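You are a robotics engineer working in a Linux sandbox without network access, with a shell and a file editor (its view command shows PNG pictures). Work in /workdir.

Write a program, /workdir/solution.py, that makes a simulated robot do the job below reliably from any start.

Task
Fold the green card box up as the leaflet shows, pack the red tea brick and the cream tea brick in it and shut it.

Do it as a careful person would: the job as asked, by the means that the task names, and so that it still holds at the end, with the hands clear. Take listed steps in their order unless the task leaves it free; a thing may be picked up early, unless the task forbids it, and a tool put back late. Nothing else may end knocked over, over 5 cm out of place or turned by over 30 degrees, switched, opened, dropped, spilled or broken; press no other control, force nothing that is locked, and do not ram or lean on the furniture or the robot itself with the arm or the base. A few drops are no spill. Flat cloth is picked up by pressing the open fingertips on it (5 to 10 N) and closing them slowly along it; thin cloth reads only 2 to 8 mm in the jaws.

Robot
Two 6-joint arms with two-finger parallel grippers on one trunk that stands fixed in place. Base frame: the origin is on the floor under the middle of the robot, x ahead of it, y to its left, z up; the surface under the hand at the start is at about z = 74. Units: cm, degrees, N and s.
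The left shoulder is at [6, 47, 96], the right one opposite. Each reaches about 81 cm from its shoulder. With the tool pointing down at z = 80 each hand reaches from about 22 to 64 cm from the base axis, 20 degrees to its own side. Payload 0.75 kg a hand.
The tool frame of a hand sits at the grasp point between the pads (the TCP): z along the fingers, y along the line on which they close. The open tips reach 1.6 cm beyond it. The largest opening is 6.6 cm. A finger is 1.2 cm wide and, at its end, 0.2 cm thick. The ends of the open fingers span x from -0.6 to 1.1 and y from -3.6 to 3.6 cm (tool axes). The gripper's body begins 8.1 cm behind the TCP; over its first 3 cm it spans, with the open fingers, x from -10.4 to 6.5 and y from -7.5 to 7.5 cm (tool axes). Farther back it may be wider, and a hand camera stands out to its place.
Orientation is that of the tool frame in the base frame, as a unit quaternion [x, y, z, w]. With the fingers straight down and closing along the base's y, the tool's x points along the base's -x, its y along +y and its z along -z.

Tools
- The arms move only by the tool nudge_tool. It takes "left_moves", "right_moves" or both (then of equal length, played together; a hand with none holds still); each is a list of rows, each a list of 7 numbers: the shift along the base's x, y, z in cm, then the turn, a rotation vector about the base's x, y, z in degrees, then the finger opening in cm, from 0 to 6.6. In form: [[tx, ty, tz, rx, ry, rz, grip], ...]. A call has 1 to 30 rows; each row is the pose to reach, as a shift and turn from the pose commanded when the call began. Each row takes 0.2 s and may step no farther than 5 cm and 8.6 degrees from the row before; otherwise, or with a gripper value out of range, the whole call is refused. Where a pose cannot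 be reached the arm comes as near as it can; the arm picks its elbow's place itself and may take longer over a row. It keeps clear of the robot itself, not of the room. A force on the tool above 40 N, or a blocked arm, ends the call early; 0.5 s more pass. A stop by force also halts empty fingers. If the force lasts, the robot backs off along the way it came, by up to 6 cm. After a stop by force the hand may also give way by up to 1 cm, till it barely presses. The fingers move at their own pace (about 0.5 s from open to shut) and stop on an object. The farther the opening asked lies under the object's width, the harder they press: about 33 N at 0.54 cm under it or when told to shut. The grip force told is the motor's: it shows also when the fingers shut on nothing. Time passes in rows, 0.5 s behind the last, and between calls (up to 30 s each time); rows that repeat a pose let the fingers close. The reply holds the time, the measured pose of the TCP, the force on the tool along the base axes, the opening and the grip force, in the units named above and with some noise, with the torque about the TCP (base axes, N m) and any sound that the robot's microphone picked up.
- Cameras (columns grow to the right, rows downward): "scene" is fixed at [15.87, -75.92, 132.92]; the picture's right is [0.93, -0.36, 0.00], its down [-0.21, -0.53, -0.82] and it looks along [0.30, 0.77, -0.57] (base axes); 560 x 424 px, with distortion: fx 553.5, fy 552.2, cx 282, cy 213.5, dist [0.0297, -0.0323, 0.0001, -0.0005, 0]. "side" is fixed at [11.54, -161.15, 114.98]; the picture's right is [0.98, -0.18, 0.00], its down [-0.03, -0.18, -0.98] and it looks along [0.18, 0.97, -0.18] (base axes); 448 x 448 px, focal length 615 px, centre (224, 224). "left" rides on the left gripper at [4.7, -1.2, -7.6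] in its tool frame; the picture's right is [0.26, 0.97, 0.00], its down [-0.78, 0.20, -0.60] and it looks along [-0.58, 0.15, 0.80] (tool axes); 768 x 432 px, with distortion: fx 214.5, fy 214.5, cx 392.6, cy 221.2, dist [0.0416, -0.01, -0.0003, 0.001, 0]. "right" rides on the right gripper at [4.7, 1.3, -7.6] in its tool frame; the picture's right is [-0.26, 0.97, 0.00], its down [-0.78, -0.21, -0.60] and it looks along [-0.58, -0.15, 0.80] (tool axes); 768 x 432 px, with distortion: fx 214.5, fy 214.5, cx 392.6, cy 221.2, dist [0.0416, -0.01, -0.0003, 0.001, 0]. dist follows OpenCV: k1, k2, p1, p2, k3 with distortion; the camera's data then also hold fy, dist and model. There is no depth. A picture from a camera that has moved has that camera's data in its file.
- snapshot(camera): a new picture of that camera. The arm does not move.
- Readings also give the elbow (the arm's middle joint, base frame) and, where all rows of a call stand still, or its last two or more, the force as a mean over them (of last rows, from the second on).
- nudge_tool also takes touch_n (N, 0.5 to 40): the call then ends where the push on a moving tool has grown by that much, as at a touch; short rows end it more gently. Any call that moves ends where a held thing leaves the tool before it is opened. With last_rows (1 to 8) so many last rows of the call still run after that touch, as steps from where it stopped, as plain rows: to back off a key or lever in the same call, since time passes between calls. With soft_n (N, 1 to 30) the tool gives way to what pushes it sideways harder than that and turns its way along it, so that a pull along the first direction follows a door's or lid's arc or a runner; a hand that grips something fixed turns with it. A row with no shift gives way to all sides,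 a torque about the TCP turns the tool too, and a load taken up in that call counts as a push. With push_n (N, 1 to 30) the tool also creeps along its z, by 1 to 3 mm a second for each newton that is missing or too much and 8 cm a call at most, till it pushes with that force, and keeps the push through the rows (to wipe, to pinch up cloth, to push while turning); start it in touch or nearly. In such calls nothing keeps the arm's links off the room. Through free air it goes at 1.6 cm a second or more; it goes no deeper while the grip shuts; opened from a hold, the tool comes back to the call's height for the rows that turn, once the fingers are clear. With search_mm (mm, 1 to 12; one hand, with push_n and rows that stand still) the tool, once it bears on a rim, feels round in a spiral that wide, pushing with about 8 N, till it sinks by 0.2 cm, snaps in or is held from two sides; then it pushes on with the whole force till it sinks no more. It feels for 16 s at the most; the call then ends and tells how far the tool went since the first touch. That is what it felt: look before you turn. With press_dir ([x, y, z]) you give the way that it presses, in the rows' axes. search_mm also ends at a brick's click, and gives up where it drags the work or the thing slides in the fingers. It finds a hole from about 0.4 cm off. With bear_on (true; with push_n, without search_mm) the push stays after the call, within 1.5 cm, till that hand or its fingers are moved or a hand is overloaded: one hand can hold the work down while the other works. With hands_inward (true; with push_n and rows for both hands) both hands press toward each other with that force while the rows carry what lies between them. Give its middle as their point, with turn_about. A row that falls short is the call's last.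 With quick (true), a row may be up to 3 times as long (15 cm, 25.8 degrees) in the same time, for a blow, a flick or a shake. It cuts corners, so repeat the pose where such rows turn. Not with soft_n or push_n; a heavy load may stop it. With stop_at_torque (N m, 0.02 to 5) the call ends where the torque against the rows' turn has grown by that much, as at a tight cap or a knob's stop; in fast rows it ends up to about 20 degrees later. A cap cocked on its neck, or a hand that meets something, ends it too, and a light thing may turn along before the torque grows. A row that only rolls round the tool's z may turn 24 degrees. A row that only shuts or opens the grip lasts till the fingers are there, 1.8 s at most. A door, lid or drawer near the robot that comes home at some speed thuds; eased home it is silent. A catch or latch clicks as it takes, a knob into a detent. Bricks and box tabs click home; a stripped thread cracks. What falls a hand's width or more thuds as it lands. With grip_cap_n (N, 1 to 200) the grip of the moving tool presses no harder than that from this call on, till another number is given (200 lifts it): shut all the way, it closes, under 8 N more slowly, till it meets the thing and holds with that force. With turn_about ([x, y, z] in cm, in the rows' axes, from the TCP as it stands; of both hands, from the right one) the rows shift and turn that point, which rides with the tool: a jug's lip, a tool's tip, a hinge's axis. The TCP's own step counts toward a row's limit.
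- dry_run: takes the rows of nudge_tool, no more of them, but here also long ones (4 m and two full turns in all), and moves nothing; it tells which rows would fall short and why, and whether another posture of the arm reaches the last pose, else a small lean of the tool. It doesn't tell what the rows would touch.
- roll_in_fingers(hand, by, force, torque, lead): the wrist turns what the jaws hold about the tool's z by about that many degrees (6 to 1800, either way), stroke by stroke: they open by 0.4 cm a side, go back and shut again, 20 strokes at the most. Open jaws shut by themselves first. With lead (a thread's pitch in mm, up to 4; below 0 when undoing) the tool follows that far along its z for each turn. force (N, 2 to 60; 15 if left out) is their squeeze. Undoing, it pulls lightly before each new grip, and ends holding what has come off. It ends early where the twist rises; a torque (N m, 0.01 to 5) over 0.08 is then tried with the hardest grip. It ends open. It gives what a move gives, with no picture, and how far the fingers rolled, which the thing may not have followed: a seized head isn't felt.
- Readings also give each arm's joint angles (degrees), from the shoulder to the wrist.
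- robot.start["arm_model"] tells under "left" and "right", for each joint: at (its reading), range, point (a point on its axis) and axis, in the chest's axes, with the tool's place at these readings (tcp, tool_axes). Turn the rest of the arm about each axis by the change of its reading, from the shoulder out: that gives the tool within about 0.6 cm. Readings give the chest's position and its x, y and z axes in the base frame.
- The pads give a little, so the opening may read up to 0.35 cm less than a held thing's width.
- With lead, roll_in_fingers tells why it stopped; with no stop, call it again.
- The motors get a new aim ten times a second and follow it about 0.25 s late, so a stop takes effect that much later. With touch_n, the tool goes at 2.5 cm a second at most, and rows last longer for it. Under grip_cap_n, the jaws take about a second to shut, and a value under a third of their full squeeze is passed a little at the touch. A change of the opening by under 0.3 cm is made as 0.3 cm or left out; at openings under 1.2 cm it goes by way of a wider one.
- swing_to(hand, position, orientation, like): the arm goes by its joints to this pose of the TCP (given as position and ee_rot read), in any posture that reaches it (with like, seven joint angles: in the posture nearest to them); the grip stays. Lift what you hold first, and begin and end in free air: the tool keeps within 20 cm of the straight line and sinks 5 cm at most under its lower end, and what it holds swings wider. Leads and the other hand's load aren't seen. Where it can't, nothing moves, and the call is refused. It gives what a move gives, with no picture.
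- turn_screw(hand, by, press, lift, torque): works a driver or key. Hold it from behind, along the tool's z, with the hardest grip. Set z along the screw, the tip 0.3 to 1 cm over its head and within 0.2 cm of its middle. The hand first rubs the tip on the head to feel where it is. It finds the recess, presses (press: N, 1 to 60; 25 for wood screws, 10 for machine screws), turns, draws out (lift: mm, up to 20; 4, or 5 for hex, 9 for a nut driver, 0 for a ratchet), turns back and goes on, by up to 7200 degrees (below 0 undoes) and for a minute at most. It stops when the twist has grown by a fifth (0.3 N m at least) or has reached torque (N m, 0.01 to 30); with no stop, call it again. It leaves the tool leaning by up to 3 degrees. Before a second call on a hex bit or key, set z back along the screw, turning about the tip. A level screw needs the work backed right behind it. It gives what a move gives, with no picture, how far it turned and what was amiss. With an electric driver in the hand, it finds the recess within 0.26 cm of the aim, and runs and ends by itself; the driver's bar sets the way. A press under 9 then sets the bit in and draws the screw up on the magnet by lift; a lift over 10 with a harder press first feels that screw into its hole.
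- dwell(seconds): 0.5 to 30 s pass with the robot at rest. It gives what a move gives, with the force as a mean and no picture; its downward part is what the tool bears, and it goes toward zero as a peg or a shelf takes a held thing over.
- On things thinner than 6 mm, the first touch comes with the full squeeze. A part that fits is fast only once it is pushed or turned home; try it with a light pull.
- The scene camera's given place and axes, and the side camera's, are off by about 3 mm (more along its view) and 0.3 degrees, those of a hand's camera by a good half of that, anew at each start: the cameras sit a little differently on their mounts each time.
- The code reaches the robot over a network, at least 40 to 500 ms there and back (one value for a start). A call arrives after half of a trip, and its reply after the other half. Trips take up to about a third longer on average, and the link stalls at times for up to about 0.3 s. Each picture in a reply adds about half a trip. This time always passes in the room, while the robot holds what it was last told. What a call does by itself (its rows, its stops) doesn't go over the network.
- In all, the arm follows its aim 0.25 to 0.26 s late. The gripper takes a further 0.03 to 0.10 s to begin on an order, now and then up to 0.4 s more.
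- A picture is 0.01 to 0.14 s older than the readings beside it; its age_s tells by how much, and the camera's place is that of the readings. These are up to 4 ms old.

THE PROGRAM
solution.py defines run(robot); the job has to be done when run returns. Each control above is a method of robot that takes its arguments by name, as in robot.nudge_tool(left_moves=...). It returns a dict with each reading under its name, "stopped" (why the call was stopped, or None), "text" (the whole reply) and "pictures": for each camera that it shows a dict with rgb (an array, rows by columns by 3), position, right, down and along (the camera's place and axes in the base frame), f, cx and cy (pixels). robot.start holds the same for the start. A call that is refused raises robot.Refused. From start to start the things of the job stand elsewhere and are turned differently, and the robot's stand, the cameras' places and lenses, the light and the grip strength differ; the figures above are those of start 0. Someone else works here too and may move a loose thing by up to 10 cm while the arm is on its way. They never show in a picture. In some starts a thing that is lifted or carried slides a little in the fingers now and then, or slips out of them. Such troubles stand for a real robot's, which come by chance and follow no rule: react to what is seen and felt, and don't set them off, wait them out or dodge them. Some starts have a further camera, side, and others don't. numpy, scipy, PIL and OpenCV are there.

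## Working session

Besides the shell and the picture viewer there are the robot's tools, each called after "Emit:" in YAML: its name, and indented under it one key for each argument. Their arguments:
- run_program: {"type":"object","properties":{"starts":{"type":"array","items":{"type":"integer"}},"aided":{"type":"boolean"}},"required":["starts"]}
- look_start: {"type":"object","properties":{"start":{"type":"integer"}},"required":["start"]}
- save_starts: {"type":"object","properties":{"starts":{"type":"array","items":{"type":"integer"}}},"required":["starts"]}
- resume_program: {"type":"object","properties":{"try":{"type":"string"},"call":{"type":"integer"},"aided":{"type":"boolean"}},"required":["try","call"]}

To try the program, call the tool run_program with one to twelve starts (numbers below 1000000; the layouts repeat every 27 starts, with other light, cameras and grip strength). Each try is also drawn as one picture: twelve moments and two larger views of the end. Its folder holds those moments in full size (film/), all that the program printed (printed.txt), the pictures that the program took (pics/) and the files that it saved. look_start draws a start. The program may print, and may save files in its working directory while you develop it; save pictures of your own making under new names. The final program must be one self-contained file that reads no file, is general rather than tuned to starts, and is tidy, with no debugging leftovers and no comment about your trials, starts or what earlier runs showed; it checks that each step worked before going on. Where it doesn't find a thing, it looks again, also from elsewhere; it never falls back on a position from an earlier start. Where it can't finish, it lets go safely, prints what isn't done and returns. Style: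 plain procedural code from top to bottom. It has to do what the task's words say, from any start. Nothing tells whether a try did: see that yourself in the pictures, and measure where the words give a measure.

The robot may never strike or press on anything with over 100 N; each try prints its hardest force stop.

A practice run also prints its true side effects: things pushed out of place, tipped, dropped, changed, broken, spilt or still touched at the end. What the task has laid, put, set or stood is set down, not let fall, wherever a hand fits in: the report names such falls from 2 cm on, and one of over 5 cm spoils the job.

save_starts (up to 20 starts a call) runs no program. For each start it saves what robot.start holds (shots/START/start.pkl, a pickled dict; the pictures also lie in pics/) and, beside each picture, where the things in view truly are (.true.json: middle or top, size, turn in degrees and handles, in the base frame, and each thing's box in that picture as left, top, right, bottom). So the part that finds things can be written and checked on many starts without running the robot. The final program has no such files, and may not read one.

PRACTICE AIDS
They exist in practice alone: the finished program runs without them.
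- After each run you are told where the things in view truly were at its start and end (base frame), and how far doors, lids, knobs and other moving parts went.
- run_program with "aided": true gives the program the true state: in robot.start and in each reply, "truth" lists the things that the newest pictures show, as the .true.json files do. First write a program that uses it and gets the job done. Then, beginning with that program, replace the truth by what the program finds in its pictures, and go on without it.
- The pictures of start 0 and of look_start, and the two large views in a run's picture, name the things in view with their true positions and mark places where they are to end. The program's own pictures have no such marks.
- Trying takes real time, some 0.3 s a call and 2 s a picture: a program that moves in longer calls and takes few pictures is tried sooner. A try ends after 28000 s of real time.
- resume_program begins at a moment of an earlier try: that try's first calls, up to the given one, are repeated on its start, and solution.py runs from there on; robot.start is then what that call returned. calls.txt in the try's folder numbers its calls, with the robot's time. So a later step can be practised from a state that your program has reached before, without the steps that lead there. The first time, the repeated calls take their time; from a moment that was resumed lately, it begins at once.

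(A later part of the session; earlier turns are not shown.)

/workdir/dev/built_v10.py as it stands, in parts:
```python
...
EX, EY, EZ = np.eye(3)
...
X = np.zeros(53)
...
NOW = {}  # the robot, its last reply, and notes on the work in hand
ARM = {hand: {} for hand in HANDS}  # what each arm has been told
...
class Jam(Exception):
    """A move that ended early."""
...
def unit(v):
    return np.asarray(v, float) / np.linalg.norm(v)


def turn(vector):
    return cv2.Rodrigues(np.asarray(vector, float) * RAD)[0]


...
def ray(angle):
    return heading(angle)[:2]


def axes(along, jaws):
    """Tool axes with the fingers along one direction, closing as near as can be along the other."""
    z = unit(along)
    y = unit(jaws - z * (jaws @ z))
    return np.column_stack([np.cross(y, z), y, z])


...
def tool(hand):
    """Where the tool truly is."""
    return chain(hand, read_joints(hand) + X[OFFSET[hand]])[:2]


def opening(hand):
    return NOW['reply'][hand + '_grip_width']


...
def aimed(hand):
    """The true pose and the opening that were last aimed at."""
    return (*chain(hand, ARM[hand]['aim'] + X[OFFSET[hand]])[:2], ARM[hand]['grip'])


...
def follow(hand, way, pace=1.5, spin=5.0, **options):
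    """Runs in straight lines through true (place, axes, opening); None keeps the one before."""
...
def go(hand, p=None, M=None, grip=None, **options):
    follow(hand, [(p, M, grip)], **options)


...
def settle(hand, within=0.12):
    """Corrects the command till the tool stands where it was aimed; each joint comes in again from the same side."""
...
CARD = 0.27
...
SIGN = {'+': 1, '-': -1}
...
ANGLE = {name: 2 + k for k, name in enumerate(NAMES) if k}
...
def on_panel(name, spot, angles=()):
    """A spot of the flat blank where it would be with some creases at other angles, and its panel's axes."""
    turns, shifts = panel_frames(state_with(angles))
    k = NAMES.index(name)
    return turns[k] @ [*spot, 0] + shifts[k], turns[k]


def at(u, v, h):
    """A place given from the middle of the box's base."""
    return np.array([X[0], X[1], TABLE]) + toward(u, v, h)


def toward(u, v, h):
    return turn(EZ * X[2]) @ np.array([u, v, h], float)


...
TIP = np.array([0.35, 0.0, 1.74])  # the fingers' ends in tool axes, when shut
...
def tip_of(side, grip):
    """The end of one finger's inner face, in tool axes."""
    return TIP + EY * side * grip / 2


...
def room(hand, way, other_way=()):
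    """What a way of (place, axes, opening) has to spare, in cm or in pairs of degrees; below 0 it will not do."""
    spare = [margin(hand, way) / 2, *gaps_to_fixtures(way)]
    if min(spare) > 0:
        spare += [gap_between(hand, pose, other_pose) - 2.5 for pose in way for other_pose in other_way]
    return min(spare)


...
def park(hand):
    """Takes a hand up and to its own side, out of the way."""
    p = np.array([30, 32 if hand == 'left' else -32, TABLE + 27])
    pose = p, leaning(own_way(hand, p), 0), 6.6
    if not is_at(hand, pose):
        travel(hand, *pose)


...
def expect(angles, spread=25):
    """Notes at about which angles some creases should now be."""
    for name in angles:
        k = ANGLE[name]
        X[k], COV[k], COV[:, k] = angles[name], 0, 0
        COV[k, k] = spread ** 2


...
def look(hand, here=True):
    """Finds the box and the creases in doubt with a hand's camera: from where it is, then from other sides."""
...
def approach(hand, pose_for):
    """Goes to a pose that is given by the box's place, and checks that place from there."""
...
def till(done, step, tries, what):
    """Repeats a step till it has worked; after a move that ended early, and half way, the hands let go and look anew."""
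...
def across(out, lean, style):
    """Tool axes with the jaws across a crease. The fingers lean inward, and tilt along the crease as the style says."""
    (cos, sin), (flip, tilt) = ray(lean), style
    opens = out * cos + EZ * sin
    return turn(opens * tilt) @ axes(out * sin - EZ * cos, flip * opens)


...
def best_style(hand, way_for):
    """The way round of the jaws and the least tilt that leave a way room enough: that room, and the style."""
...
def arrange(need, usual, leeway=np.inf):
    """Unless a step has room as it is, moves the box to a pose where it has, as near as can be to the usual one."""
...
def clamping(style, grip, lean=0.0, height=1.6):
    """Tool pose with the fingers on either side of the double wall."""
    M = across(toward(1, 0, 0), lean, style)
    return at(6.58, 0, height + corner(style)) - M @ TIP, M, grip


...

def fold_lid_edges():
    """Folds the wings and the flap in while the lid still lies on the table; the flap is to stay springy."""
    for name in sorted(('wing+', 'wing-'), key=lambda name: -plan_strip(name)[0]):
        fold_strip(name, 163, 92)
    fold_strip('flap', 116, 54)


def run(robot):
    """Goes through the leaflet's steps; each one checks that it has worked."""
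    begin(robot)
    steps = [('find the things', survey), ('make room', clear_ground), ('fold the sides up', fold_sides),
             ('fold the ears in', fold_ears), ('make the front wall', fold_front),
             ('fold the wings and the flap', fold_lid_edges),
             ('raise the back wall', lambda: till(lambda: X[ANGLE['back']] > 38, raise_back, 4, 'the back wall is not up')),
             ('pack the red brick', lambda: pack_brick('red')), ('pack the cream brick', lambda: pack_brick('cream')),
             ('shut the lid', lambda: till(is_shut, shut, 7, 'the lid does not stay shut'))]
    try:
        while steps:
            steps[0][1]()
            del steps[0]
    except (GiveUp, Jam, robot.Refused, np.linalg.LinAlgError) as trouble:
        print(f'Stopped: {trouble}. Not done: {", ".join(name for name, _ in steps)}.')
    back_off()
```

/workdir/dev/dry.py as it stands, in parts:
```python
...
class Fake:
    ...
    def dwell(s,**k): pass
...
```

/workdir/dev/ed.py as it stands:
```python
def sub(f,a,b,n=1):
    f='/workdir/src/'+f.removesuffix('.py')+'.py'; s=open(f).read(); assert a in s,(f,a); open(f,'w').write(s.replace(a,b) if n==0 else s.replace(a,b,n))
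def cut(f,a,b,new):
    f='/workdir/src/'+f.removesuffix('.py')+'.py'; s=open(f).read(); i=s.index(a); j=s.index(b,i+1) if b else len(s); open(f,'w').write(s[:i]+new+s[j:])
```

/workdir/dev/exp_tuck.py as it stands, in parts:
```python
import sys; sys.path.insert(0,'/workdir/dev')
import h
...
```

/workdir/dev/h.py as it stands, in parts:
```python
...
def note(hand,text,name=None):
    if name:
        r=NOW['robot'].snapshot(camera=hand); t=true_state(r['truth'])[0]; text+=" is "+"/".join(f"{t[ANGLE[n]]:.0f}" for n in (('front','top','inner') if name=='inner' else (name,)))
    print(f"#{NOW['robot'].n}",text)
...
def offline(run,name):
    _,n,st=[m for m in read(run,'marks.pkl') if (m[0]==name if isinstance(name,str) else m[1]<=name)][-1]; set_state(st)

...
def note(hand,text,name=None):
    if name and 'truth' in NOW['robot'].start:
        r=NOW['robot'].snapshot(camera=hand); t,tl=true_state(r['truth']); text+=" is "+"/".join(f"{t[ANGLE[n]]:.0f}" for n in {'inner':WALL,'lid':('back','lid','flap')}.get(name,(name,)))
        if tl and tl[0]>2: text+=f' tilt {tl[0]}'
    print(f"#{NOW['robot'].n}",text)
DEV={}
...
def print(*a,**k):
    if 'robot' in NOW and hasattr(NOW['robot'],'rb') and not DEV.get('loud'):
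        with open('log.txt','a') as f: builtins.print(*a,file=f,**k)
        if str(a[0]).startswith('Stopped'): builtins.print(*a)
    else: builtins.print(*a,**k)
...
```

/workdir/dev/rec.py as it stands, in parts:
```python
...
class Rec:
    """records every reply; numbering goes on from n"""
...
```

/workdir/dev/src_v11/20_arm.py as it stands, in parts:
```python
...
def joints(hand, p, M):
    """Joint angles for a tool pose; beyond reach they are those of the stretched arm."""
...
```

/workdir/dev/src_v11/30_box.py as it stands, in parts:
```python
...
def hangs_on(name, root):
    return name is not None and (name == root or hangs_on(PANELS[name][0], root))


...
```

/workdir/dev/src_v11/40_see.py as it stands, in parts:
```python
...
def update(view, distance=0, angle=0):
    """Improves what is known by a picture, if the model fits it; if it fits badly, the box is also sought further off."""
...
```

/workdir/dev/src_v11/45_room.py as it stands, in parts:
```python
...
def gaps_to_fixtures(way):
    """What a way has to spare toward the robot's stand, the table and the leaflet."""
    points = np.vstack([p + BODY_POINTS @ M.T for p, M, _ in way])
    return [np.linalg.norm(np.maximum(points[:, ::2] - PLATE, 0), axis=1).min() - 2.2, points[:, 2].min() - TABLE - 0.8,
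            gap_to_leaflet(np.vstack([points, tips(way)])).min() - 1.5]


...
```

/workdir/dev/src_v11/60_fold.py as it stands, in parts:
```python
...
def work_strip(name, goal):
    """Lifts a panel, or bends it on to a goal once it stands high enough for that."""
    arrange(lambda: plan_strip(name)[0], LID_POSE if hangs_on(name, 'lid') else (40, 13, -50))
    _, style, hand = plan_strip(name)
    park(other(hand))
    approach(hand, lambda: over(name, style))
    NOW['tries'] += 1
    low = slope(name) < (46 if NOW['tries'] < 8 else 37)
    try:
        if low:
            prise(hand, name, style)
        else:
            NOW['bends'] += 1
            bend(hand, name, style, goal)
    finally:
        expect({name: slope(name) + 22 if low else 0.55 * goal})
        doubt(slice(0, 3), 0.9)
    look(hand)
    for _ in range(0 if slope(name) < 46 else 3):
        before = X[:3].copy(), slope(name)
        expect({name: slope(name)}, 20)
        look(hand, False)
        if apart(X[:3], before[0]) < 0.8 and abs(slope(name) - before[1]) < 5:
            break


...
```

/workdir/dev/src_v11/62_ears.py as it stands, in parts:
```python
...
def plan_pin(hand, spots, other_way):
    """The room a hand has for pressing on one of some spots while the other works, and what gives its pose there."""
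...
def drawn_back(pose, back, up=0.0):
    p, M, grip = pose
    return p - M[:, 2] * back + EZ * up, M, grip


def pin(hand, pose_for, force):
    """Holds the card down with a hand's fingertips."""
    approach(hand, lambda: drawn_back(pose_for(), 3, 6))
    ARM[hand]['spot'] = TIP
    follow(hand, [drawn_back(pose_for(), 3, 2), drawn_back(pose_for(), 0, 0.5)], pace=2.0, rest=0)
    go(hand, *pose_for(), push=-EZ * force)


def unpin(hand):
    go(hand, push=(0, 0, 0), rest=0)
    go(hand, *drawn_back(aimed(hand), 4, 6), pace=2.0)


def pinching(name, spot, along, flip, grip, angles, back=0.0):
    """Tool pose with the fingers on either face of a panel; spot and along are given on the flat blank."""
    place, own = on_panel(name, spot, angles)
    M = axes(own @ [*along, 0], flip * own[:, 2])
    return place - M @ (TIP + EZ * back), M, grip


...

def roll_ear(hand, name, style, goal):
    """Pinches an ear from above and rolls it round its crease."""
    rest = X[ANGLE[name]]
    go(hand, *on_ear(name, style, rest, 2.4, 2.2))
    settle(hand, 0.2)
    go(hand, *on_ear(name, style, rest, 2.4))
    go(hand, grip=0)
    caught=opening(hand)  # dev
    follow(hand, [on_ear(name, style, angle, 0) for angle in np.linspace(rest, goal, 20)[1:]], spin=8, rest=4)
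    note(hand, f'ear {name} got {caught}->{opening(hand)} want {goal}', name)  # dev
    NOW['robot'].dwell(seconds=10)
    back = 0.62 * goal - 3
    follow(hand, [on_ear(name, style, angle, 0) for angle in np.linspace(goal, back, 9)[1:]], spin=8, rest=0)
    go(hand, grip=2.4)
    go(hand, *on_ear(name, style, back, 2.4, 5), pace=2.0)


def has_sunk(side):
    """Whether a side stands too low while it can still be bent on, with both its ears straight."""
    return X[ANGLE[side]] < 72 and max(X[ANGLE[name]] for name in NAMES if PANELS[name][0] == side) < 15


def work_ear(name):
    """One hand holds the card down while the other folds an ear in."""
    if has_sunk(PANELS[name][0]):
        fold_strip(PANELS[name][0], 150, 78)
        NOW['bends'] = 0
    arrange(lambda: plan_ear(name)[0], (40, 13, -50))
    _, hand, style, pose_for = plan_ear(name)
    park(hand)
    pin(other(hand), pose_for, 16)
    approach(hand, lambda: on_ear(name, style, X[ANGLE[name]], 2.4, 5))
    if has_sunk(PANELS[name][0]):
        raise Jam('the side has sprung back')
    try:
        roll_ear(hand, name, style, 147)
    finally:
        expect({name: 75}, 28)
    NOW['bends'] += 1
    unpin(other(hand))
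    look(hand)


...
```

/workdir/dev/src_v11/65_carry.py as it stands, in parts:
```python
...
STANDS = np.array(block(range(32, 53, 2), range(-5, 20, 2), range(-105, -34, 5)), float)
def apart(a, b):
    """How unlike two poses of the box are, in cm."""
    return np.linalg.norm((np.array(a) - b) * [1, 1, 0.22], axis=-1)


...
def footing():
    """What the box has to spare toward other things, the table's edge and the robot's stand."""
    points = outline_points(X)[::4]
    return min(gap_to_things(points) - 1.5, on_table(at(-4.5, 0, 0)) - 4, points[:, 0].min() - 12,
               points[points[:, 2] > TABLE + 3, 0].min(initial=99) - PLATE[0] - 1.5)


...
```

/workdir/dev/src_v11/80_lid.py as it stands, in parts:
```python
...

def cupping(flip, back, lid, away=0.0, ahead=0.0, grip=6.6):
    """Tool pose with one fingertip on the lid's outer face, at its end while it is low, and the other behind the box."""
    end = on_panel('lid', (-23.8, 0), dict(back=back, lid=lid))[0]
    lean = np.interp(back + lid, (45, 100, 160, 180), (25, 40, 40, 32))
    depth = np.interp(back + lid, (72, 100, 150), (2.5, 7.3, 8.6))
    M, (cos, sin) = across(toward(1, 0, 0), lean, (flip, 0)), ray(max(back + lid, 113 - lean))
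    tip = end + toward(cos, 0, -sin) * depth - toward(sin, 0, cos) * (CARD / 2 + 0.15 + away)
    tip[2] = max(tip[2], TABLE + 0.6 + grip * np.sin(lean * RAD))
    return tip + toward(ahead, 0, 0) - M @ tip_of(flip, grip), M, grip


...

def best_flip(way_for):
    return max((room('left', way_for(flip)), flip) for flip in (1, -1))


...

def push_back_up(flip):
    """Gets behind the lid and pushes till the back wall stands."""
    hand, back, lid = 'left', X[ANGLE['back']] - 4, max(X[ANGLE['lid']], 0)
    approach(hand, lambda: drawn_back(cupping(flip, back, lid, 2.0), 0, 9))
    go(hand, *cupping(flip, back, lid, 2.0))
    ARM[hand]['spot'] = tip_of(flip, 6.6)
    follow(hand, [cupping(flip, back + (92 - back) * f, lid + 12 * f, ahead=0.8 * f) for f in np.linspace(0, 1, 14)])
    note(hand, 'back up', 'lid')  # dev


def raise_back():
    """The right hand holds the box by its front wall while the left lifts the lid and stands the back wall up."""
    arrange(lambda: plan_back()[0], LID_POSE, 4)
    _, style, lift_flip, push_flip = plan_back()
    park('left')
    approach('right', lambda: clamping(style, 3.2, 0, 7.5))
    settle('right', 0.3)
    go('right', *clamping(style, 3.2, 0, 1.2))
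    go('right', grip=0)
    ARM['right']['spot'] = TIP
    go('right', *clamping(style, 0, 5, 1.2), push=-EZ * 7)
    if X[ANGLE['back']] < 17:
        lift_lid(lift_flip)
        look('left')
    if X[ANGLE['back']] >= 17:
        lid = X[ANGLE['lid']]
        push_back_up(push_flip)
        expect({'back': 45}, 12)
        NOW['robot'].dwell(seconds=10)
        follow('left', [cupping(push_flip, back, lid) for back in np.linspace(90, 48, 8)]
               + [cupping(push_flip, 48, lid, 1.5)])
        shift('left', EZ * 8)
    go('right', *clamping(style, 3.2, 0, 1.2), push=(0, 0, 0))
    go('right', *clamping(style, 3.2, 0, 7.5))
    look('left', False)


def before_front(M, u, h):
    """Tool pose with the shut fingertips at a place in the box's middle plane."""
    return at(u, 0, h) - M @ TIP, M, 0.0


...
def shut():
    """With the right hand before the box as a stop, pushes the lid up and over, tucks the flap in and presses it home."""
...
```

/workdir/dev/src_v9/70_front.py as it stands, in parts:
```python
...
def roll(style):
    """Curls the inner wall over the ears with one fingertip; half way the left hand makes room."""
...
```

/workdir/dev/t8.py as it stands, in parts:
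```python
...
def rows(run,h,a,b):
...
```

```bash
cd /workdir
cat > src/78_back.py <<'E'
# ---------------------------------------------------------------- the back wall, the wings and the flap

LID_POSE = (45, 8, -68)


def best_flip(way_for):
    return max((room('left', way_for(flip)), flip) for flip in (1, -1))


def tipped(pose, angle):
    """A tool pose that goes along as the box tips forward on its front edge."""
    edge, R = at(7.05, 0, 0), turn(toward(0, angle, 0))
    return edge + R @ (pose[0] - edge), R @ pose[1], pose[2]


def under_lid(flip, back, away=0.0):
    """Tool pose with the open jaws round the end of the lid, which lies on the rear finger."""
    end = on_panel('flap', (-27, 0), dict(back=back, lid=0, flap=0))[0]
    M = across(toward(1, 0, 0), min(90 - back, 62), (flip, 0))
    return end - M @ (tip_of(-flip, 6.6) + EZ * (away - 4.5)), M, 6.6


def plan_back():
    """The room there is for raising the back wall, how the right hand holds the box, and the left hand's way round."""
    spare, flip = best_flip(lambda flip: [under_lid(flip, *step) for step in ((14, 8), (14, 0), (45, 9), (60, 0), (103, 0))])
    if spare < 0:
        return spare, None, None
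    hold = best_style('right', lambda style: [tipped(clamping(style, 3, 0, height), angle)
                                              for height, angle in ((7.5, 0), (1.2, 0), (1.2, 18))])
    return min(spare, hold[0] + 0.4), hold[1], flip


def raise_back():
    """The right hand tips the box till the left gets a finger under the lid, and holds it while that pushes the wall up."""
    arrange(lambda: plan_back()[0], LID_POSE, 4)
    _, style, flip = plan_back()
    rest = X[ANGLE['back']] + 0.8 * X[ANGLE['lid']]
    low, tip = max(rest - 9, 14), np.clip(0.6 * (28 - rest), 0, 18)
    park('left')
    approach('right', lambda: clamping(style, 3.2, 0, 7.5))
    settle('right', 0.3)
    go('right', *clamping(style, 3.2, 0, 1.2))
    go('right', grip=0)
    if opening('right') < 0.3:
        raise Jam('the front wall is not between the fingers')
    ARM['right']['spot'] = TIP
    approach('left', lambda: drawn_back(under_lid(flip, low, 8), 0, 3))
    go('right', *tipped(clamping(style, 0, 0, 1.2), tip), spin=3)
    note('left', f'tipped {tip}', 'lid')  # dev
    follow('left', [under_lid(flip, low, 8), under_lid(flip, low)])
    go('right', *clamping(style, 0, 5, 1.2), push=-EZ * 7, spin=3)
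    note('left', 'lowered', 'lid')  # dev
    expect({'back': 45}, 15)
    follow('left', [under_lid(flip, back) for back in np.linspace(low, 103, 20)])
    note('left', 'back up', 'lid')  # dev
    NOW['robot'].dwell(seconds=10)
    follow('left', [under_lid(flip, back) for back in np.linspace(103, 38, 14)] + [under_lid(flip, 38, 8)])
    go('right', *clamping(style, 3.2, 0, 1.2), push=(0, 0, 0))
    go('right', *clamping(style, 3.2, 0, 7.5))
    look('left')


def on_wing(name, flip, angle, grip, back=0.0):
    """Tool pose with the fingers on either face of a wing, from the end of the lid."""
    sign = SIGN[name[-1]]
    return pinching(name, (-20.4, 9.55 * sign), ray(-14 * sign), flip, grip, {name: angle}, back)


def round_wing(name, flip, angle, grip, back=0.0):
    """Tool pose with one finger on the outer face of a wing and the other on that of the lid; grip is their play."""
    sign = SIGN[name[-1]]
    (a, wing), (b, lid) = on_panel(name, (-19.8, 9.8 * sign), {name: angle}), on_panel('lid', (-19.8, 4.6 * sign))
    a, b = a - wing[:, 2] * CARD / 2, b - lid[:, 2] * CARD / 2
    inward = unit(wing[:, 1] - lid[:, 1]) * sign
    M = axes(lid[:, 0] + 0.2 * inward, flip * (a - b))
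    return (a + b) / 2 - 0.55 * inward - M @ (TIP + EZ * back), M, min(np.linalg.norm(a - b) + grip, 6.6)


def on_flap(name, flip, angle, grip, back=0.0):
    """Tool pose with the fingers on either face of the flap; where the hand can turn no farther, one pushes it on."""
    place, own = on_panel(name, (-25.7, 0), {name: angle})
    lean = 90 - X[ANGLE['back']] - X[ANGLE['lid']] - angle
    M, play = across(toward(1, 0, 0), max(lean, -28), (flip, 0)), max(-28 - lean, 0) / 20
    return place - own[:, 2] * min(play, CARD) / 2 - M @ (tip_of(-flip, play) + EZ * back), M, grip + play


def plan_edge(pose_for, name, goal):
    """The room there is for turning a wing or the flap on to a goal, the left hand's way round, and the right's hold."""
    def way_for(flip):
        angles = np.linspace(X[ANGLE[name]], goal, 4)
        return [pose_for(name, flip, angle, 0) for angle in angles] + [pose_for(name, flip, angles[0], 2.4, 9)]

    spare, flip = best_flip(way_for)
    hold = plan_pin('right', [(-1, 0), (2, 0)], way_for(flip)[3:4]) if spare > 0 else (spare, None)
    return min(spare, hold[0] + 0.5), flip, hold[1]


def work_edge(name):
    """The right hand holds the box down while the left turns a wing or the flap in; a raised wing is squeezed on."""
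    pose_for, goal = (on_flap, 114 + 6 * NOW['bends']) if name == 'flap' else (
        (on_wing, 135) if X[ANGLE[name]] < 66 else (round_wing, 163))
    arrange(lambda: plan_edge(pose_for, name, goal)[0], LID_POSE)
    _, flip, hold = plan_edge(pose_for, name, goal)
    park('left')
    pin('right', hold, 18)
    approach('left', lambda: pose_for(name, flip, X[ANGLE[name]], 2.4, 9))
    roll('left', name, functools.partial(pose_for, name, flip), goal, 9)
    NOW['bends'] += pose_for is not on_wing
    unpin('right')
    look('left')


def fold_lid_edges():
    """Folds the wings and the flap in; the flap is to stay springy, since that is what holds the lid shut."""
    for name, enough in (('wing+', 95), ('wing-', 95), ('flap', 57)):
        NOW['bends'] = 0
        till(lambda: X[ANGLE[name]] >= enough - 3 * NOW['bends'], lambda: work_edge(name), 8, f'the {name} is not in')
E
cat > dev/t13.py <<'E'
import sys; sys.path.insert(0,'/workdir/dev')
from ed import *
cut('80_lid','# -----','def cupping(','# ---------------------------------------------------------------- shutting the lid\n\n')
cut('80_lid','def best_flip','def push_back_up','')
cut('80_lid','def raise_back','def before_front','')
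cut('62_ears','def roll_ear','def has_sunk','''def roll(hand, name, pose_for, goal, clear):
    """Takes a panel between the fingers, turns it round its crease to a goal, holds it there and eases it back."""
    rest, back = X[ANGLE[name]], 0.62 * goal - 3
    go(hand, *pose_for(rest, 2.4, clear - 2.8))
    settle(hand, 0.2)
    go(hand, *pose_for(rest, 2.4))
    go(hand, *pose_for(rest, 0))
    caught=opening(hand)  # dev
    try:
        follow(hand, [pose_for(angle, 0) for angle in np.linspace(rest, goal, 20)[1:]], spin=8, rest=4)
        if name == 'flap':
            settle(hand, 0.15)
        note(hand, f'roll {name} got {caught}->{opening(hand)} want {goal} miss {turn(EZ*X[2]).T@(tool(hand)[0]-aimed(hand)[0])}', name)  # dev
        NOW['robot'].dwell(seconds=10)
        follow(hand, [pose_for(angle, 0) for angle in np.linspace(goal, back, 9)[1:]], spin=8, rest=0)
        go(hand, *pose_for(back, 2.4))
        go(hand, *pose_for(back, 2.4, clear), pace=2.0)
    finally:
        expect({name: back - 10}, 28)


''')
cut('62_ears',"    try:\n        roll_ear","    NOW['bends'] += 1","    roll(hand, name, functools.partial(on_ear, name, style), 147, 5)\n")
cut('90_run','def fold_lid_edges','def run','')
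sub('90_run',"""             ('fold the wings and the flap', fold_lid_edges),
""","")
sub('90_run',"""             ('pack the red brick',""","""             ('fold the wings and the flap in', fold_lid_edges),
             ('pack the red brick',""")
E
python3 dev/t13.py; grep -n "roll\b" src/*.py | grep -v "^src/62_ears.py.*def roll" | head -30; head -30 src/80_lid.py
```

```text
src/10_base.py:73:def leaning(azimuth, tilt, roll=0):
src/10_base.py:74:    """Fingers tilted from straight down toward an azimuth; at roll 0 the camera is on the low side."""
src/10_base.py:75:    return turn(EZ * azimuth) @ turn(-EY * tilt) @ np.diag([-1.0, 1, -1]) @ turn(EZ * roll)
src/30_box.py:75:    b = np.roll(a, -1, 0)
src/30_box.py:90:    runs = np.vstack([np.roll(outline, -1, 0) - outline for outline in outlines])
src/40_see.py:142:    peak = (fall >= np.roll(fall, 1, 1)) & (fall > np.roll(fall, -1, 1)) & (fall > 0.05) & (green[:, :-2 * k] > 0.075)
src/50_moves.py:58:    for skew, roll, usual in ((0, 0, 0), (-25, 80, 20), (25, -80, 20), (0, 150, 20), (0, -150, 20)):
src/50_moves.py:61:            M = leaning(own_way(hand, target) + skew, tilt, roll)
src/62_ears.py:7:def pinning(hand, u, v, tilt, roll):
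src/62_ears.py:9:    M = leaning(own_way(hand, at(u, v, 0)), tilt, roll)
src/62_ears.py:10:    return at(u, v, CARD + 0.5 * np.sin(tilt * RAD) * abs(np.cos(roll * RAD))) - M @ TIP, M, 0.0
src/62_ears.py:17:        for tilt, roll in itertools.product(range(0, 43, 6), (0, 155, -155, 90, -90)):
src/62_ears.py:18:            pose_for = functools.partial(pinning, hand, u, v, tilt, roll)
src/62_ears.py:86:        note(hand, f'roll {name} got {caught}->{opening(hand)} want {goal} miss {turn(EZ*X[2]).T@(tool(hand)[0]-aimed(hand)[0])}', name)  # dev
src/62_ears.py:112:    roll(hand, name, functools.partial(on_ear, name, style), 147, 5)
src/65_carry.py:76:    for hand, tilt, roll in itertools.product(HANDS, range(0, 41, 4), (0, 160, -160)):
src/65_carry.py:77:        M = leaning(own_way(hand, spot), tilt, roll)
src/70_front.py:174:        if goal in (95, 130, 172): note(hand, f'roll {goal} tip {local(fingertip(hand,-style[0]))}', 'inner')  # dev
src/78_back.py:107:    roll('left', name, functools.partial(pose_for, name, flip), goal, 9)
src/80_lid.py:40:    for skew, tilt, roll in itertools.product((0, 20, 40, 60, 80), (18, 26, 34, 42), (0, 45, -45, 90, -90, 135, -135)):
src/80_lid.py:41:        M = leaning(own_way('right', at(8, 0, 0)) + skew, tilt, roll)
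src/80_lid.py:43:        most = min(1.5 if abs(roll) > 90 else 0.1, margin('right', way + [drawn_back(way[0], 6)]) / 2 - 1) - 0.005 * tilt
# ---------------------------------------------------------------- shutting the lid

def cupping(flip, back, lid, away=0.0, ahead=0.0, grip=6.6):
    """Tool pose with one fingertip on the lid's outer face, at its end while it is low, and the other behind the box."""
    end = on_panel('lid', (-23.8, 0), dict(back=back, lid=lid))[0]
    lean = np.interp(back + lid, (45, 100, 160, 180), (25, 40, 40, 32))
    depth = np.interp(back + lid, (72, 100, 150), (2.5, 7.3, 8.6))
    M, (cos, sin) = across(toward(1, 0, 0), lean, (flip, 0)), ray(max(back + lid, 113 - lean))
    tip = end + toward(cos, 0, -sin) * depth - toward(sin, 0, cos) * (CARD / 2 + 0.15 + away)
    tip[2] = max(tip[2], TABLE + 0.6 + grip * np.sin(lean * RAD))
    return tip + toward(ahead, 0, 0) - M @ tip_of(flip, grip), M, grip


def cupping_way(flip):
    return [cupping(flip, back, lid) for back, lid in ((24, 0), (70, 8), (90, 12), (90, 70), (90, 90))]


def push_back_up(flip):
    """Gets behind the lid and pushes till the back wall stands."""
    hand, back, lid = 'left', X[ANGLE['back']] - 4, max(X[ANGLE['lid']], 0)
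    approach(hand, lambda: drawn_back(cupping(flip, back, lid, 2.0), 0, 9))
    go(hand, *cupping(flip, back, lid, 2.0))
    ARM[hand]['spot'] = tip_of(flip, 6.6)
    follow(hand, [cupping(flip, back + (92 - back) * f, lid + 12 * f, ahead=0.8 * f) for f in np.linspace(0, 1, 14)])
    note(hand, 'back up', 'lid')  # dev


def before_front(M, u, h):
    """Tool pose with the shut fingertips at a place in the box's middle plane."""
    return at(u, 0, h) - M @ TIP, M, 0.0
```

```bash
cd /workdir && sed -i "s/^def roll(hand/def turn_panel(hand/; s/^    roll(hand, name/    turn_panel(hand, name/" src/62_ears.py && sed -i "s/^    roll('left', name/    turn_panel('left', name/" src/78_back.py && cat > dev/t13.py <<'E'
import sys; sys.path.insert(0,'/workdir/dev')
import h; from h import *
for s in (180,185,186,190,193,196,201,204,206,208,215):
    offline(f'94_{s}','fold the wings and the flap')
    print(s,s%27,X[:3].round(0),NOW['edge'],NOW['leaflet'][0][:2],NOW['leaflet'][1])
    for pose in (X[:3].copy(),LID_POSE,(42,4,-60),(44,4,-75)):
        X[:3]=pose
        for n in ('back','wing+','wing-'): X[ANGLE[n]]=0
        t0=time.time(); out=[round(footing(),1),round(plan_back()[0],1)]
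        X[ANGLE['back']]=46
        for f,n,g,then in ((on_wing,'wing+',135,78),(round_wing,'wing+',163,95),(on_wing,'wing-',135,78),(round_wing,'wing-',163,95),(on_flap,'flap',114,0)):
            out.append(round(plan_edge(f,n,g)[0],1)); X[ANGLE[n]]=then
        print('   ',np.round(pose),np.array(out),round(time.time()-t0,1))
E
python3 dev/t13.py
```

```text
180 18 [ 40.   5. -53.] (0, np.float64(19.75)) [64.  0.] -8
    [ 40.   5. -53.] [ 7.  -9.9 -2.1  1.9 -0.3 -2.2 -2.3] 0.0
    [ 45   8 -68] [   7.4   -4.     1.8    1.8 -106.1    1.     1.8] 0.1
    [ 42   4 -60] [ 9.4 -4.  -1.9  1.9 -0.3 -8.5  1.7] 0.1
    [ 44   4 -75] [ 8.  -4.   1.9  1.9 -4.3  1.9  1.9] 0.1
185 23 [ 40.   5. -53.] (0, np.float64(29.25)) [74.  -1.5] 7
    [ 40.   5. -53.] [ 4.4 -9.8 -2.1  1.9 -0.3 -2.2 -2.3] 0.1
    [ 45   8 -68] [  10.1   -4.     1.8    1.8 -105.8    1.     1.8] 0.1
    [ 42   4 -60] [ 6.5 -4.  -1.9  1.9 -0.3 -8.5  1.7] 0.1
    [ 44   4 -75] [ 9.6 -4.   1.9  1.9 -4.3  1.9  1.9] 0.1
186 24 [ 40.   5. -52.] (0, np.float64(24.75)) [67. 11.] -8
    [ 40.   5. -52.] [  6.6 -11.1  -1.8   1.9  -0.3  -2.2  -2.8] 0.0
    [ 45   8 -68] [   8.7   -4.     1.8    1.8 -105.8    1.     1.8] 0.1
    [ 42   4 -60] [10.2 -4.  -1.9  1.9 -0.3 -8.5  1.7] 0.1
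    [ 44   4 -75] [ 9.3 -4.   1.9  1.9 -4.3  1.9  1.9] 0.1
190 1 [ 41.   6. -52.] (-1, np.float64(24.75)) [68.   2.5] -15
    [ 41.   6. -52.] [  7.  -10.8  -1.8   1.9  -0.3  -2.2  -2.7] 0.1
    [ 45   8 -68] [  10.5   -4.     1.8    1.8 -105.7    1.     1.8] 0.1
    [ 42   4 -60] [10.2 -4.  -1.9  1.9 -0.3 -8.5  1.7] 0.1
    [ 44   4 -75] [10.6 -4.   1.9  1.9 -4.2  1.9  1.9] 0.1
193 4 [ 40.   5. -55.] (0, np.float64(25.25)) [69.   6.5] 11
    [ 40.   5. -55.] [ 7.1 -7.9 -2.4  1.9 -0.3 -2.2 -1.6] 0.0
    [ 45   8 -68] [  11.4   -4.     1.8    1.8 -106.1    1.     1.8] 0.1
    [ 42   4 -60] [10.2 -4.  -1.9  1.9 -0.3 -8.5  1.7] 0.1
    [ 44   4 -75] [12.4 -4.   1.9  1.9 -4.3  1.9  1.9] 0.1
196 7 [ 40.   5. -55.] (45, np.float64(18.75)) [57.  36.5] 40
    [ 40.   5. -55.] [ 7.4 -7.6 -2.8  1.9 -0.3 -2.2 -0.7] 0.1
    [ 45   8 -68] [   8.3   -4.     1.8    1.8 -105.2    1.     1.8] 0.1
    [ 42   4 -60] [10.2 -4.  -2.   1.9 -0.3 -8.5  1.7] 0.1
    [ 44   4 -75] [ 8.6 -4.   1.9  1.9 -4.3  1.9  1.9] 0.1
201 12 [ 40.   8. -52.] (45, np.float64(18.75)) [54.  33.5] 29
    [ 40.   8. -52.] [-0.2 -9.6 -2.9  1.9 -0.3 -2.2 -1.5] 0.0
    [ 45   8 -68] [  -1.5   -4.     0.5    1.8 -106.7    1.     1.8] 0.1
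    [ 42   4 -60] [ 0.9 -4.  -1.9  1.9 -0.3 -8.4  1.7] 0.1
    [ 44   4 -75] [-1.  -4.   0.6  1.9 -4.3  1.9  1.9] 0.1
204 15 [ 40.   6. -52.] (0, np.float64(24.75)) [68. 11.] -5
    [ 40.   6. -52.] [  6.6 -11.1  -1.8   1.9  -0.3  -2.2  -2.8] 0.0
    [ 45   8 -68] [   9.9   -4.     1.8    1.8 -106.2    1.     1.8] 0.1
    [ 42   4 -60] [10.2 -4.  -1.9  1.9 -0.3 -8.5  1.7] 0.1
    [ 44   4 -75] [10.8 -4.   1.9  1.9 -4.3  1.9  1.9] 0.1
206 17 [ 41.   5. -52.] (44, np.float64(15.25)) [49.  37.5] 43
    [ 41.   5. -52.] [  7.  -11.1  -1.7   1.9  -0.3  -2.2  -2.9] 0.0
    [ 45   8 -68] [   3.6   -4.    -0.1    0.5 -106.2    1.     1.8] 0.1
    [ 42   4 -60] [ 8.4 -4.  -1.9  1.9 -0.3 -8.5  1.7] 0.1
    [ 44   4 -75] [ 4.9 -4.  -1.   0.6 -4.3  1.9  1.9] 0.1
208 19 [ 40.   6. -54.] (45, np.float64(18.75)) [55.5 33.5] 32
    [ 40.   6. -54.] [ 6.7 -8.6 -2.5  1.9 -0.3 -2.2 -1.8] 0.0
    [ 45   8 -68] [   6.    -4.     1.5    1.8 -105.5    1.     1.8] 0.1
    [ 42   4 -60] [ 8.7 -4.  -1.9  1.9 -0.3 -8.5  1.7] 0.1
    [ 44   4 -75] [ 6.  -4.   1.5  1.9 -4.3  1.9  1.9] 0.1
215 26 [ 40.   5. -55.] (45, np.float64(18.75)) [54.  37.5] 36
    [ 40.   5. -55.] [ 6.8 -8.1 -2.7  1.9 -0.3 -2.2 -1.2] 0.0
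    [ 45   8 -68] [   6.3   -4.     1.8    1.8 -105.9    1.     1.8] 0.1
    [ 42   4 -60] [10.2 -4.  -1.9  1.9 -0.3 -8.5  1.7] 0.1
    [ 44   4 -75] [ 6.5 -4.   1.9  1.9 -4.3  1.9  1.9] 0.1
```

```bash
cd /workdir && cat > dev/t13.py <<'E'
import sys; sys.path.insert(0,'/workdir/dev')
import h; from h import *
offline('94_185','fold the wings and the flap')
np.set_printoptions(precision=0)
def show(tag,way):
    print(tag,' '.join(str(joints('left',p,M).round().astype(int).tolist()).replace(' ','') for p,M,_ in way),np.round(gaps_to_fixtures(way),1).tolist())
for pose in (LID_POSE,(42,4,-60),(44,4,-85)):
    X[:3]=pose; print(pose)
    for n in ('back','wing+','wing-'): X[ANGLE[n]]=0
    show('back',[under_lid(1, *step) for step in ((14, 8), (14, 0), (45, 9), (60, 0), (103, 0))])
    X[ANGLE['back']]=46
    for f,n,g,then in ((on_wing,'wing+',135,78),(round_wing,'wing+',163,95),(on_wing,'wing-',135,78),(round_wing,'wing-',163,95),(on_flap,'flap',114,0)):
        a=np.linspace(X[ANGLE[n]],g,4)
        show(n,[f(n,1,a[0],2.4,9)]+[f(n,1,t,0) for t in a]); X[ANGLE[n]]=then
E
python3 dev/t13.py
```

```text
(45, 8, -68)
back [12,17,149,-92,61,-105] [-5,28,144,-112,59,-99] [-10,-10,135,-59,44,-172] [-31,8,116,-31,36,149] [-47,65,12,5,115,113] [2.7, 3.0, 27.3]
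wing+ [2,20,104,-51,67,-168] [-7,28,106,-59,56,-164] [-13,24,104,-46,50,-136] [-19,17,111,-39,37,-103] [-23,12,123,-52,20,-48] [15.8, 10.2, 19.3]
wing+ [2,13,122,-68,58,158] [-9,24,119,-80,49,165] [-10,23,118,-76,49,174] [-10,23,117,-72,49,-176] [-11,23,117,-68,48,-165] [15.4, 9.3, 22.5]
wing- [-51,-26,158,52,2,50] [-50,3,150,176,19,-73] [-48,1,140,-19,5,80] [-39,4,131,-38,23,62] [-28,9,128,-55,36,43] [1.8, 10.1, 31.8]
wing- [-23,-15,159,-110,30,-76] [-34,9,149,-144,34,-49] [-36,8,148,-147,30,-62] [-37,7,147,-148,26,-75] [-37,7,146,-148,21,-90] [0.7, 7.1, 35.1]
flap [-2,-14,138,-55,50,-169] [-15,1,138,-74,36,-156] [-32,9,111,-4,55,128] [-42,31,82,12,93,114] [-43,35,78,12,93,113] [10.4, 14.6, 28.8]
(42, 4, -60)
back [-11,14,167,-131,63,-89] [-28,27,155,-149,64,-89] [-32,-20,144,-55,23,163] [-44,6,119,-17,27,120] [-51,66,12,2,115,100] [-2.1, 3.0, 30.1]
wing+ [-5,7,124,-60,53,-169] [-15,19,122,-73,43,-161] [-22,16,118,-52,37,-143] [-30,11,121,-35,26,-121] [-37,8,130,-24,8,-94] [10.8, 10.2, 25.8]
wing+ [-8,1,140,-84,44,161] [-21,17,133,-104,38,175] [-21,16,132,-98,37,-177] [-22,16,131,-93,37,-169] [-22,15,130,-87,36,-160] [10.5, 9.3, 28.8]
wing- [-83,-14,149,76,30,-3] [-73,8,142,114,25,-36] [-66,5,133,57,16,-18] [-55,5,129,-8,16,12] [-44,7,131,-59,22,27] [-0.3, 10.1, 36.8]
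wing- [-63,-15,159,149,19,-11] [-59,10,147,167,31,-27] [-60,9,146,160,27,-35] [-60,9,145,153,24,-42] [-60,8,144,146,21,-49] [-2.2, 7.1, 39.8]
flap [-26,-28,149,-50,30,162] [-35,-5,146,-95,17,-156] [-45,7,114,-2,54,106] [-49,32,80,5,96,100] [-49,36,76,5,96,100] [6.7, 14.6, 33.2]
(44, 4, -85)
back [7,27,123,-74,67,-122] [-5,34,121,-87,61,-118] [-10,7,115,-54,58,-165] [-30,18,101,-34,48,165] [-51,66,12,8,113,126] [11.1, 3.0, 21.4]
wing+ [-5,39,71,-45,83,-173] [-12,43,77,-49,71,-171] [-17,38,78,-39,66,-136] [-21,30,90,-35,51,-96] [-23,23,105,-46,34,-41] [20.7, 10.2, 14.0]
wing+ [-4,29,95,-58,71,151] [-13,36,94,-65,61,154] [-13,36,94,-61,62,165] [-14,35,93,-58,63,176] [-14,35,93,-55,63,-172] [20.7, 9.3, 17.3]
wing- [-24,-15,150,-77,29,-149] [-34,7,144,-117,25,-114] [-37,5,133,-59,20,142] [-33,11,120,-41,37,83] [-26,18,112,-47,50,49] [3.0, 10.1, 27.9]
wing- [-10,0,142,-82,48,-82] [-24,16,136,-103,41,-68] [-25,15,136,-104,37,-83] [-26,14,135,-103,33,-99] [-27,13,134,-100,30,-117] [5.7, 7.1, 30.5]
flap [-3,5,117,-51,63,-162] [-13,15,118,-60,50,-157] [-32,18,97,-5,61,146] [-44,37,71,18,94,129] [-45,41,67,18,94,128] [15.0, 14.6, 26.5]
```

```bash
cd /workdir && cat > dev/t14.py <<'E'
import sys; sys.path.insert(0,'/workdir/dev')
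from ed import *
sub('78_back',"""    M = across(toward(1, 0, 0), min(90 - back, 62), (flip, 0))
    return end - M @ (tip_of(-flip, 6.6) + EZ * (away - 4.5)), M, 6.6
""","""    M, (cos, sin) = across(toward(1, 0, 0), np.clip(90 - back, 18, 62), (flip, 0)), ray(max(back, 28))
    return end + toward(cos, 0, -sin) * (4.5 - away) - M @ tip_of(-flip, 6.6), M, 6.6
""")
E
python3 dev/t14.py; cat > dev/t13.py <<'E'
import sys; sys.path.insert(0,'/workdir/dev')
import h; from h import *
from multiprocessing import Pool
def f(s):
    offline(s,'fold the wings and the flap'); rows=[]
    for pose in STANDS:
        X[:3]=pose
        for n in ('back','wing+','wing-'): X[ANGLE[n]]=0
        if footing()<0.5: continue
        out=[plan_back()[0]]
        X[ANGLE['back']]=46
        for f,n,g,then in ((on_wing,'wing+',135,78),(round_wing,'wing+',163,95),(on_wing,'wing-',135,78),(round_wing,'wing-',163,95),(on_flap,'flap',114,0)):
            out.append(plan_edge(f,n,g)[0]); X[ANGLE[n]]=then
        rows.append([*pose,*out])
    return np.array(rows)
if __name__=='__main__':
    S=['94_185','94_196','94_201','94_206','94_208','94_215']
    R=Pool(6).map(f,S); pickle.dump(R,open('/tmp/R.pkl','wb'))
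    for s,r in zip(S,R):
        m=r[:,3:].min(1); print(s,len(r),(r[:,3:]>0.3).sum(0),(m>0.3).sum())
        ok=r[m>0.3]; 
        for row in ok[np.argsort(apart(ok[:,:3],(44,5,-75)))][:4]: print('   ',row.round(1))
E
nproc; time python3 dev/t13.py
```

```text
2
94_185 1742 [564 738 886 495 549 756] 220
    [ 44.    5.  -80.    1.7   1.9   1.9   1.6   1.9   1.8]
    [ 44.    5.  -85.    1.7   1.9   1.9   1.9   1.9   1.8]
    [ 44.    3.  -80.    1.7   1.9   1.9   0.9   1.9   1.8]
    [ 42.    5.  -80.    1.7   1.9   1.9   0.6   1.9   1.8]
94_196 1635 [514 727 835 417 511 877] 165
    [ 44.    5.  -80.    1.7   1.7   1.9   1.6   1.9   1.8]
    [ 44.    5.  -85.    1.7   0.6   1.3   1.9   1.9   1.8]
    [ 44.    3.  -80.    1.7   1.9   1.9   0.9   1.9   1.8]
    [ 42.    5.  -80.    1.7   1.9   1.9   0.6   1.9   1.8]
94_201 509 [192 309 360 102 146 360] 69
    [ 40.    3.  -85.    1.9   0.6   1.9   1.9   1.9   1.9]
    [ 40.    1.  -85.    1.9   1.4   1.9   1.2   1.9   1.8]
    [ 38.    5.  -85.    1.9   1.3   1.9   0.3   1.9   1.8]
    [ 38.    3.  -85.    1.9   1.9   1.9   0.8   1.9   1.9]
94_206 1259 [310 500 593 275 366 754] 52
    [ 40.    1.  -85.    1.9   1.3   1.5   1.2   1.9   1.8]
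    [ 38.    5.  -85.    1.1   0.8   0.4   0.4   1.9   1.8]
    [ 38.    3.  -85.    1.9   1.4   1.6   0.8   1.9   1.8]
    [ 42.   -1.  -85.    1.9   1.2   1.4   1.8   2.    1.8]
94_208 1414 [462 592 712 313 404 794] 106
    [ 42.    5.  -80.    1.7   0.8   1.9   0.6   1.9   1.8]
    [ 44.    1.  -80.    1.9   1.2   1.9   0.4   1.9   1.8]
    [ 40.    5.  -85.    1.9   0.8   1.9   1.8   1.9   1.9]
    [ 42.    9.  -80.    1.5   1.    1.3   0.4   1.8   1.8]
94_215 1389 [481 675 772 319 403 803] 133
    [ 42.    5.  -80.    1.7   1.6   1.9   0.6   1.9   1.8]
    [ 44.    3.  -80.    1.7   1.2   1.9   0.9   1.9   1.8]
    [ 42.    7.  -80.    1.7   0.5   1.8   1.    1.8   1.8]
    [ 42.    3.  -85.    1.9   1.3   1.9   1.9   1.9   1.8]
real	7m1.663s
user	13m15.753s
sys	0m0.407s
```

```bash
cd /workdir && cat > dev/t14.py <<'E'
import sys; sys.path.insert(0,'/workdir/dev')
from ed import *
sub('78_back',"LID_POSE = (45, 8, -68)","WING_POSE = (41, 3, -85)")
sub('78_back',"LID_POSE, 4)","WING_POSE, 3)")
sub('78_back',"goal)[0], LID_POSE)","goal)[0], WING_POSE)")
sub('80_lid',"def cupping(","LID_POSE = (45, 8, -68)\n\n\ndef cupping(")
sub('60_fold',"LID_POSE if hangs_on(name, 'lid') else (40, 13, -50)","(40, 13, -50)")
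E
python3 dev/t14.py; cat > solution.py <<'E'
import sys; sys.path.insert(0,'/workdir/dev')
import h
def run(robot):
    h.DEV.update(resume=('94_185',396), first='raise', last='wings', loud=True)
    h.run(h.Rec(robot))
E
```

```text
(no output)
```

Emit:
resume_program:
  try: "094_start185"
  call: 396
  aided: true

```text
start 185: the program ran to its end; ended at 1070 s after 113 calls; force stops 0; side effects: none; picture: runs/095_start185/film.png
truly, at the start (base frame, cm): green card box middle [47.3, 8.8, 74.1], turned 8.0 degrees; tea brick middle [47.0, -35.0, 74.8], turned 3.0 degrees; green card box inside top [47.3, 9.0, 74.3], turned 8.0 degrees; tea brick middle [45.0, -24.3, 74.8], turned 150.0 degrees; green card box left side middle [37.7, 7.4, 74.1], turned to 0.0 degrees (shut 90.0, open 0.0); green card box left front ear middle [39.0, -1.6, 74.1], turned to -0.0 degrees (shut 90.0, open 0.0); green card box left back ear middle [36.4, 16.2, 74.1], turned to 0.0 degrees (shut 90.0, open 0.0); green card box inner wall middle [49.3, -4.8, 74.1], turned to 0.0 degrees (shut 90.0, open 0.0); green card box left lid wing middle [36.1, 25.0, 74.1], turned to 0.0 degrees (shut 90.0, open 0.0); green card box wall top middle [48.9, -2.4, 74.1], turned to -0.0 degrees (shut 90.0, open 0.0); green card box front wall middle [48.6, -0.1, 74.1], turned to -0.0 degrees (shut 90.0, open 0.0); green card box back wall middle [46.0, 17.7, 74.1], turned to -0.0 degrees (shut 90.0, open 0.0); green card box lid middle [44.8, 26.0, 74.1], turned to 0.0 degrees (shut 90.0, open 0.0); green card box right side middle [56.9, 10.2, 74.1], turned to 0.0 degrees (shut 90.0, open 0.0); green card box right front ear middle [58.2, 1.2, 74.1], turned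 to -0.0 degrees (shut 90.0, open 0.0); green card box right back ear middle [55.6, 19.0, 74.1], turned to 0.0 degrees (shut 90.0, open 0.0)
truly, at the end (base frame, cm): green card box middle [41.7, -8.8, 78.1], turned 1.0 degrees; tea brick middle [47.0, -35.0, 74.8], turned 3.0 degrees; green card box inside top [41.7, -8.6, 78.1], turned 1.0 degrees; tea brick middle [45.0, -24.3, 74.8], turned 150.0 degrees; green card box left front ear middle [36.6, -13.1, 83.6], turned to 89.5 degrees (shut 90.0, open 0.0); green card box front wall middle [41.7, -13.3, 83.7], turned to 89.3 degrees (shut 90.0, open 0.0); green card box wall top middle [41.7, -11.9, 85.3], turned to 81.6 degrees (shut 90.0, open 0.0); green card box inner wall middle [41.7, -12.7, 83.4], turned to 97.3 degrees (shut 90.0, open 0.0); green card box right front ear middle [46.9, -13.0, 83.6], turned to 89.5 degrees (shut 90.0, open 0.0); green card box left side middle [34.0, -7.7, 79.8], turned to 88.7 degrees (shut 90.0, open 0.0); green card box lid flap middle [41.4, 15.4, 74.2], turned to 1.1 degrees (shut 90.0, open 0.0); green card box left lid wing middle [32.8, 7.6, 74.2], turned to 0.0 degrees (shut 90.0, open 0.0); green card box right side middle [49.4, -7.5, 79.8], turned to 88.7 degrees (shut 90.0, open 0.0); green card box lid middle [41.5, 7.4, 74.2], turned to -0.7 degrees (shut 90.0, open 0.0); green card box left back ear middle [36.2, -2.2, 76.0], turned to 87.0 degrees (shut 90.0, open 0.0); green card box right lid wing middle [50.2, 7.8, 74.2], turned to 0.0 degrees (shut 90.0, open 0.0)
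truly, parts that move: green card box left side turns from 90 (shut) to 0 (open) degrees: 0 at the start, 0 to 138.5 on the way, 88.7 at the end; green card box left front ear turns from 90 (shut) to 0 (open) degrees: -0 at the start, -8.7 to 141.9 on the way, 89.5 at the end; green card box left back ear turns from 90 (shut) to 0 (open) degrees: 0 at the start, -8.7 to 146.9 on the way, 87 at the end; green card box inner wall turns from 90 (shut) to 0 (open) degrees: 0 at the start, 0 to 107.2 on the way, 97.3 at the end; green card box left lid wing turns from 90 (shut) to 0 (open) degrees: 0 at the start, 0 to 0 on the way, 0 at the end; green card box wall top turns from 90 (shut) to 0 (open) degrees: -0 at the start, -0.2 to 103.6 on the way, 81.6 at the end; green card box front wall turns from 90 (shut) to 0 (open) degrees: -0 at the start, -1.6 to 91.3 on the way, 89.3 at the end; green card box back wall turns from 90 (shut) to 0 (open) degrees: -0 at the start, -1 to 86.2 on the way, 35.3 at the end
== mark raise the back wall call 396
slide [ 40.39   5.45 -52.92] -> [ 40.   3. -85.] left side- (-1, 0)
#399 l 160/188 d(-0.3,0.1,0.5) at(40.5,5.5,-53) front=89 top=80[83] inner=99 s+=88 fe+=90 be+=87 s-=88 fe-=90 be-=87
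#406 l 155/183 at(40.0,3.1,-84)
#409 r 113/125
#413 l 162/179 d(-0.0,0.4,0.6)
#415 tipped 16.736071099544844 is -1/0/0 tilt 16
#418 lowered is nan/6/0
JAM 419 the back wall is not up
Looking again: out of reach.
#424 l 123/151 d(-0.4,0.2,0.0) at(41.7,-7.2,-85) back=32
#427 brick red 0.83 [ 47.1 -34.9   4. ] d(0.1,0.1,1)
#429 brick cream 0.92 [ 44.9 -24.1 150. ] d(-0.1,0.2,0)
slide [ 41.7   -7.2  -84.78] -> [ 40.   3. -85.] right side- (1, 0)
#431 r 201/233 d(-0.2,0.1,0.5)
#438 r 190/231 at(40.0,2.9,-85)
#440 r 77/88 d(-0.3,-0.1,0.5)
#445 l 166/184 d(-0.0,-0.2,0.5)
#447 tipped 0.0 is 32/-0/1
#450 lowered is nan/-0/1
JAM 451 the back wall is not up
Looking again: out of reach.
#456 l 128/153 d(-0.4,0.2,0.2) at(41.7,-8.9,-84)
#459 brick red 0.83 [ 47.  -34.9   4. ] d(-0.0,0.1,1)
#461 brick cream 0.92 [ 44.9 -24.1 150. ] d(-0.1,0.2,0)
slide [ 41.69  -8.94 -83.79] -> [ 40.   3. -85.] right side- (1, 0)
#463 r 177/225 back=35
#470 r 173/214 at(40.0,2.9,-85)
#472 r 82/91 d(-0.3,-0.1,0.3)
#476 l 166/181 d(-0.0,-0.2,0.7)
#478 tipped 0.0 is 34/-1/1
#481 lowered is nan/-1/1
JAM 482 the back wall is not up
Looking again: out of reach.
#487 l MISS 57/142 unk back d(-1.5,11.4,4.3) back=35[45] tilt (35, 78.1)
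#489 l MISS 59/190 unk back tilt (35, 78.1)
#492 l MISS 37/188 unk back tilt (35, 78.1)
#495 l MISS 18/148 unk back tilt (35, 78.1)
#498 l MISS 2/101 unk back tilt (35, 78.1)
Stopped: the box is not to be seen. Not done: raise the back wall, fold the wings and the flap in.
```

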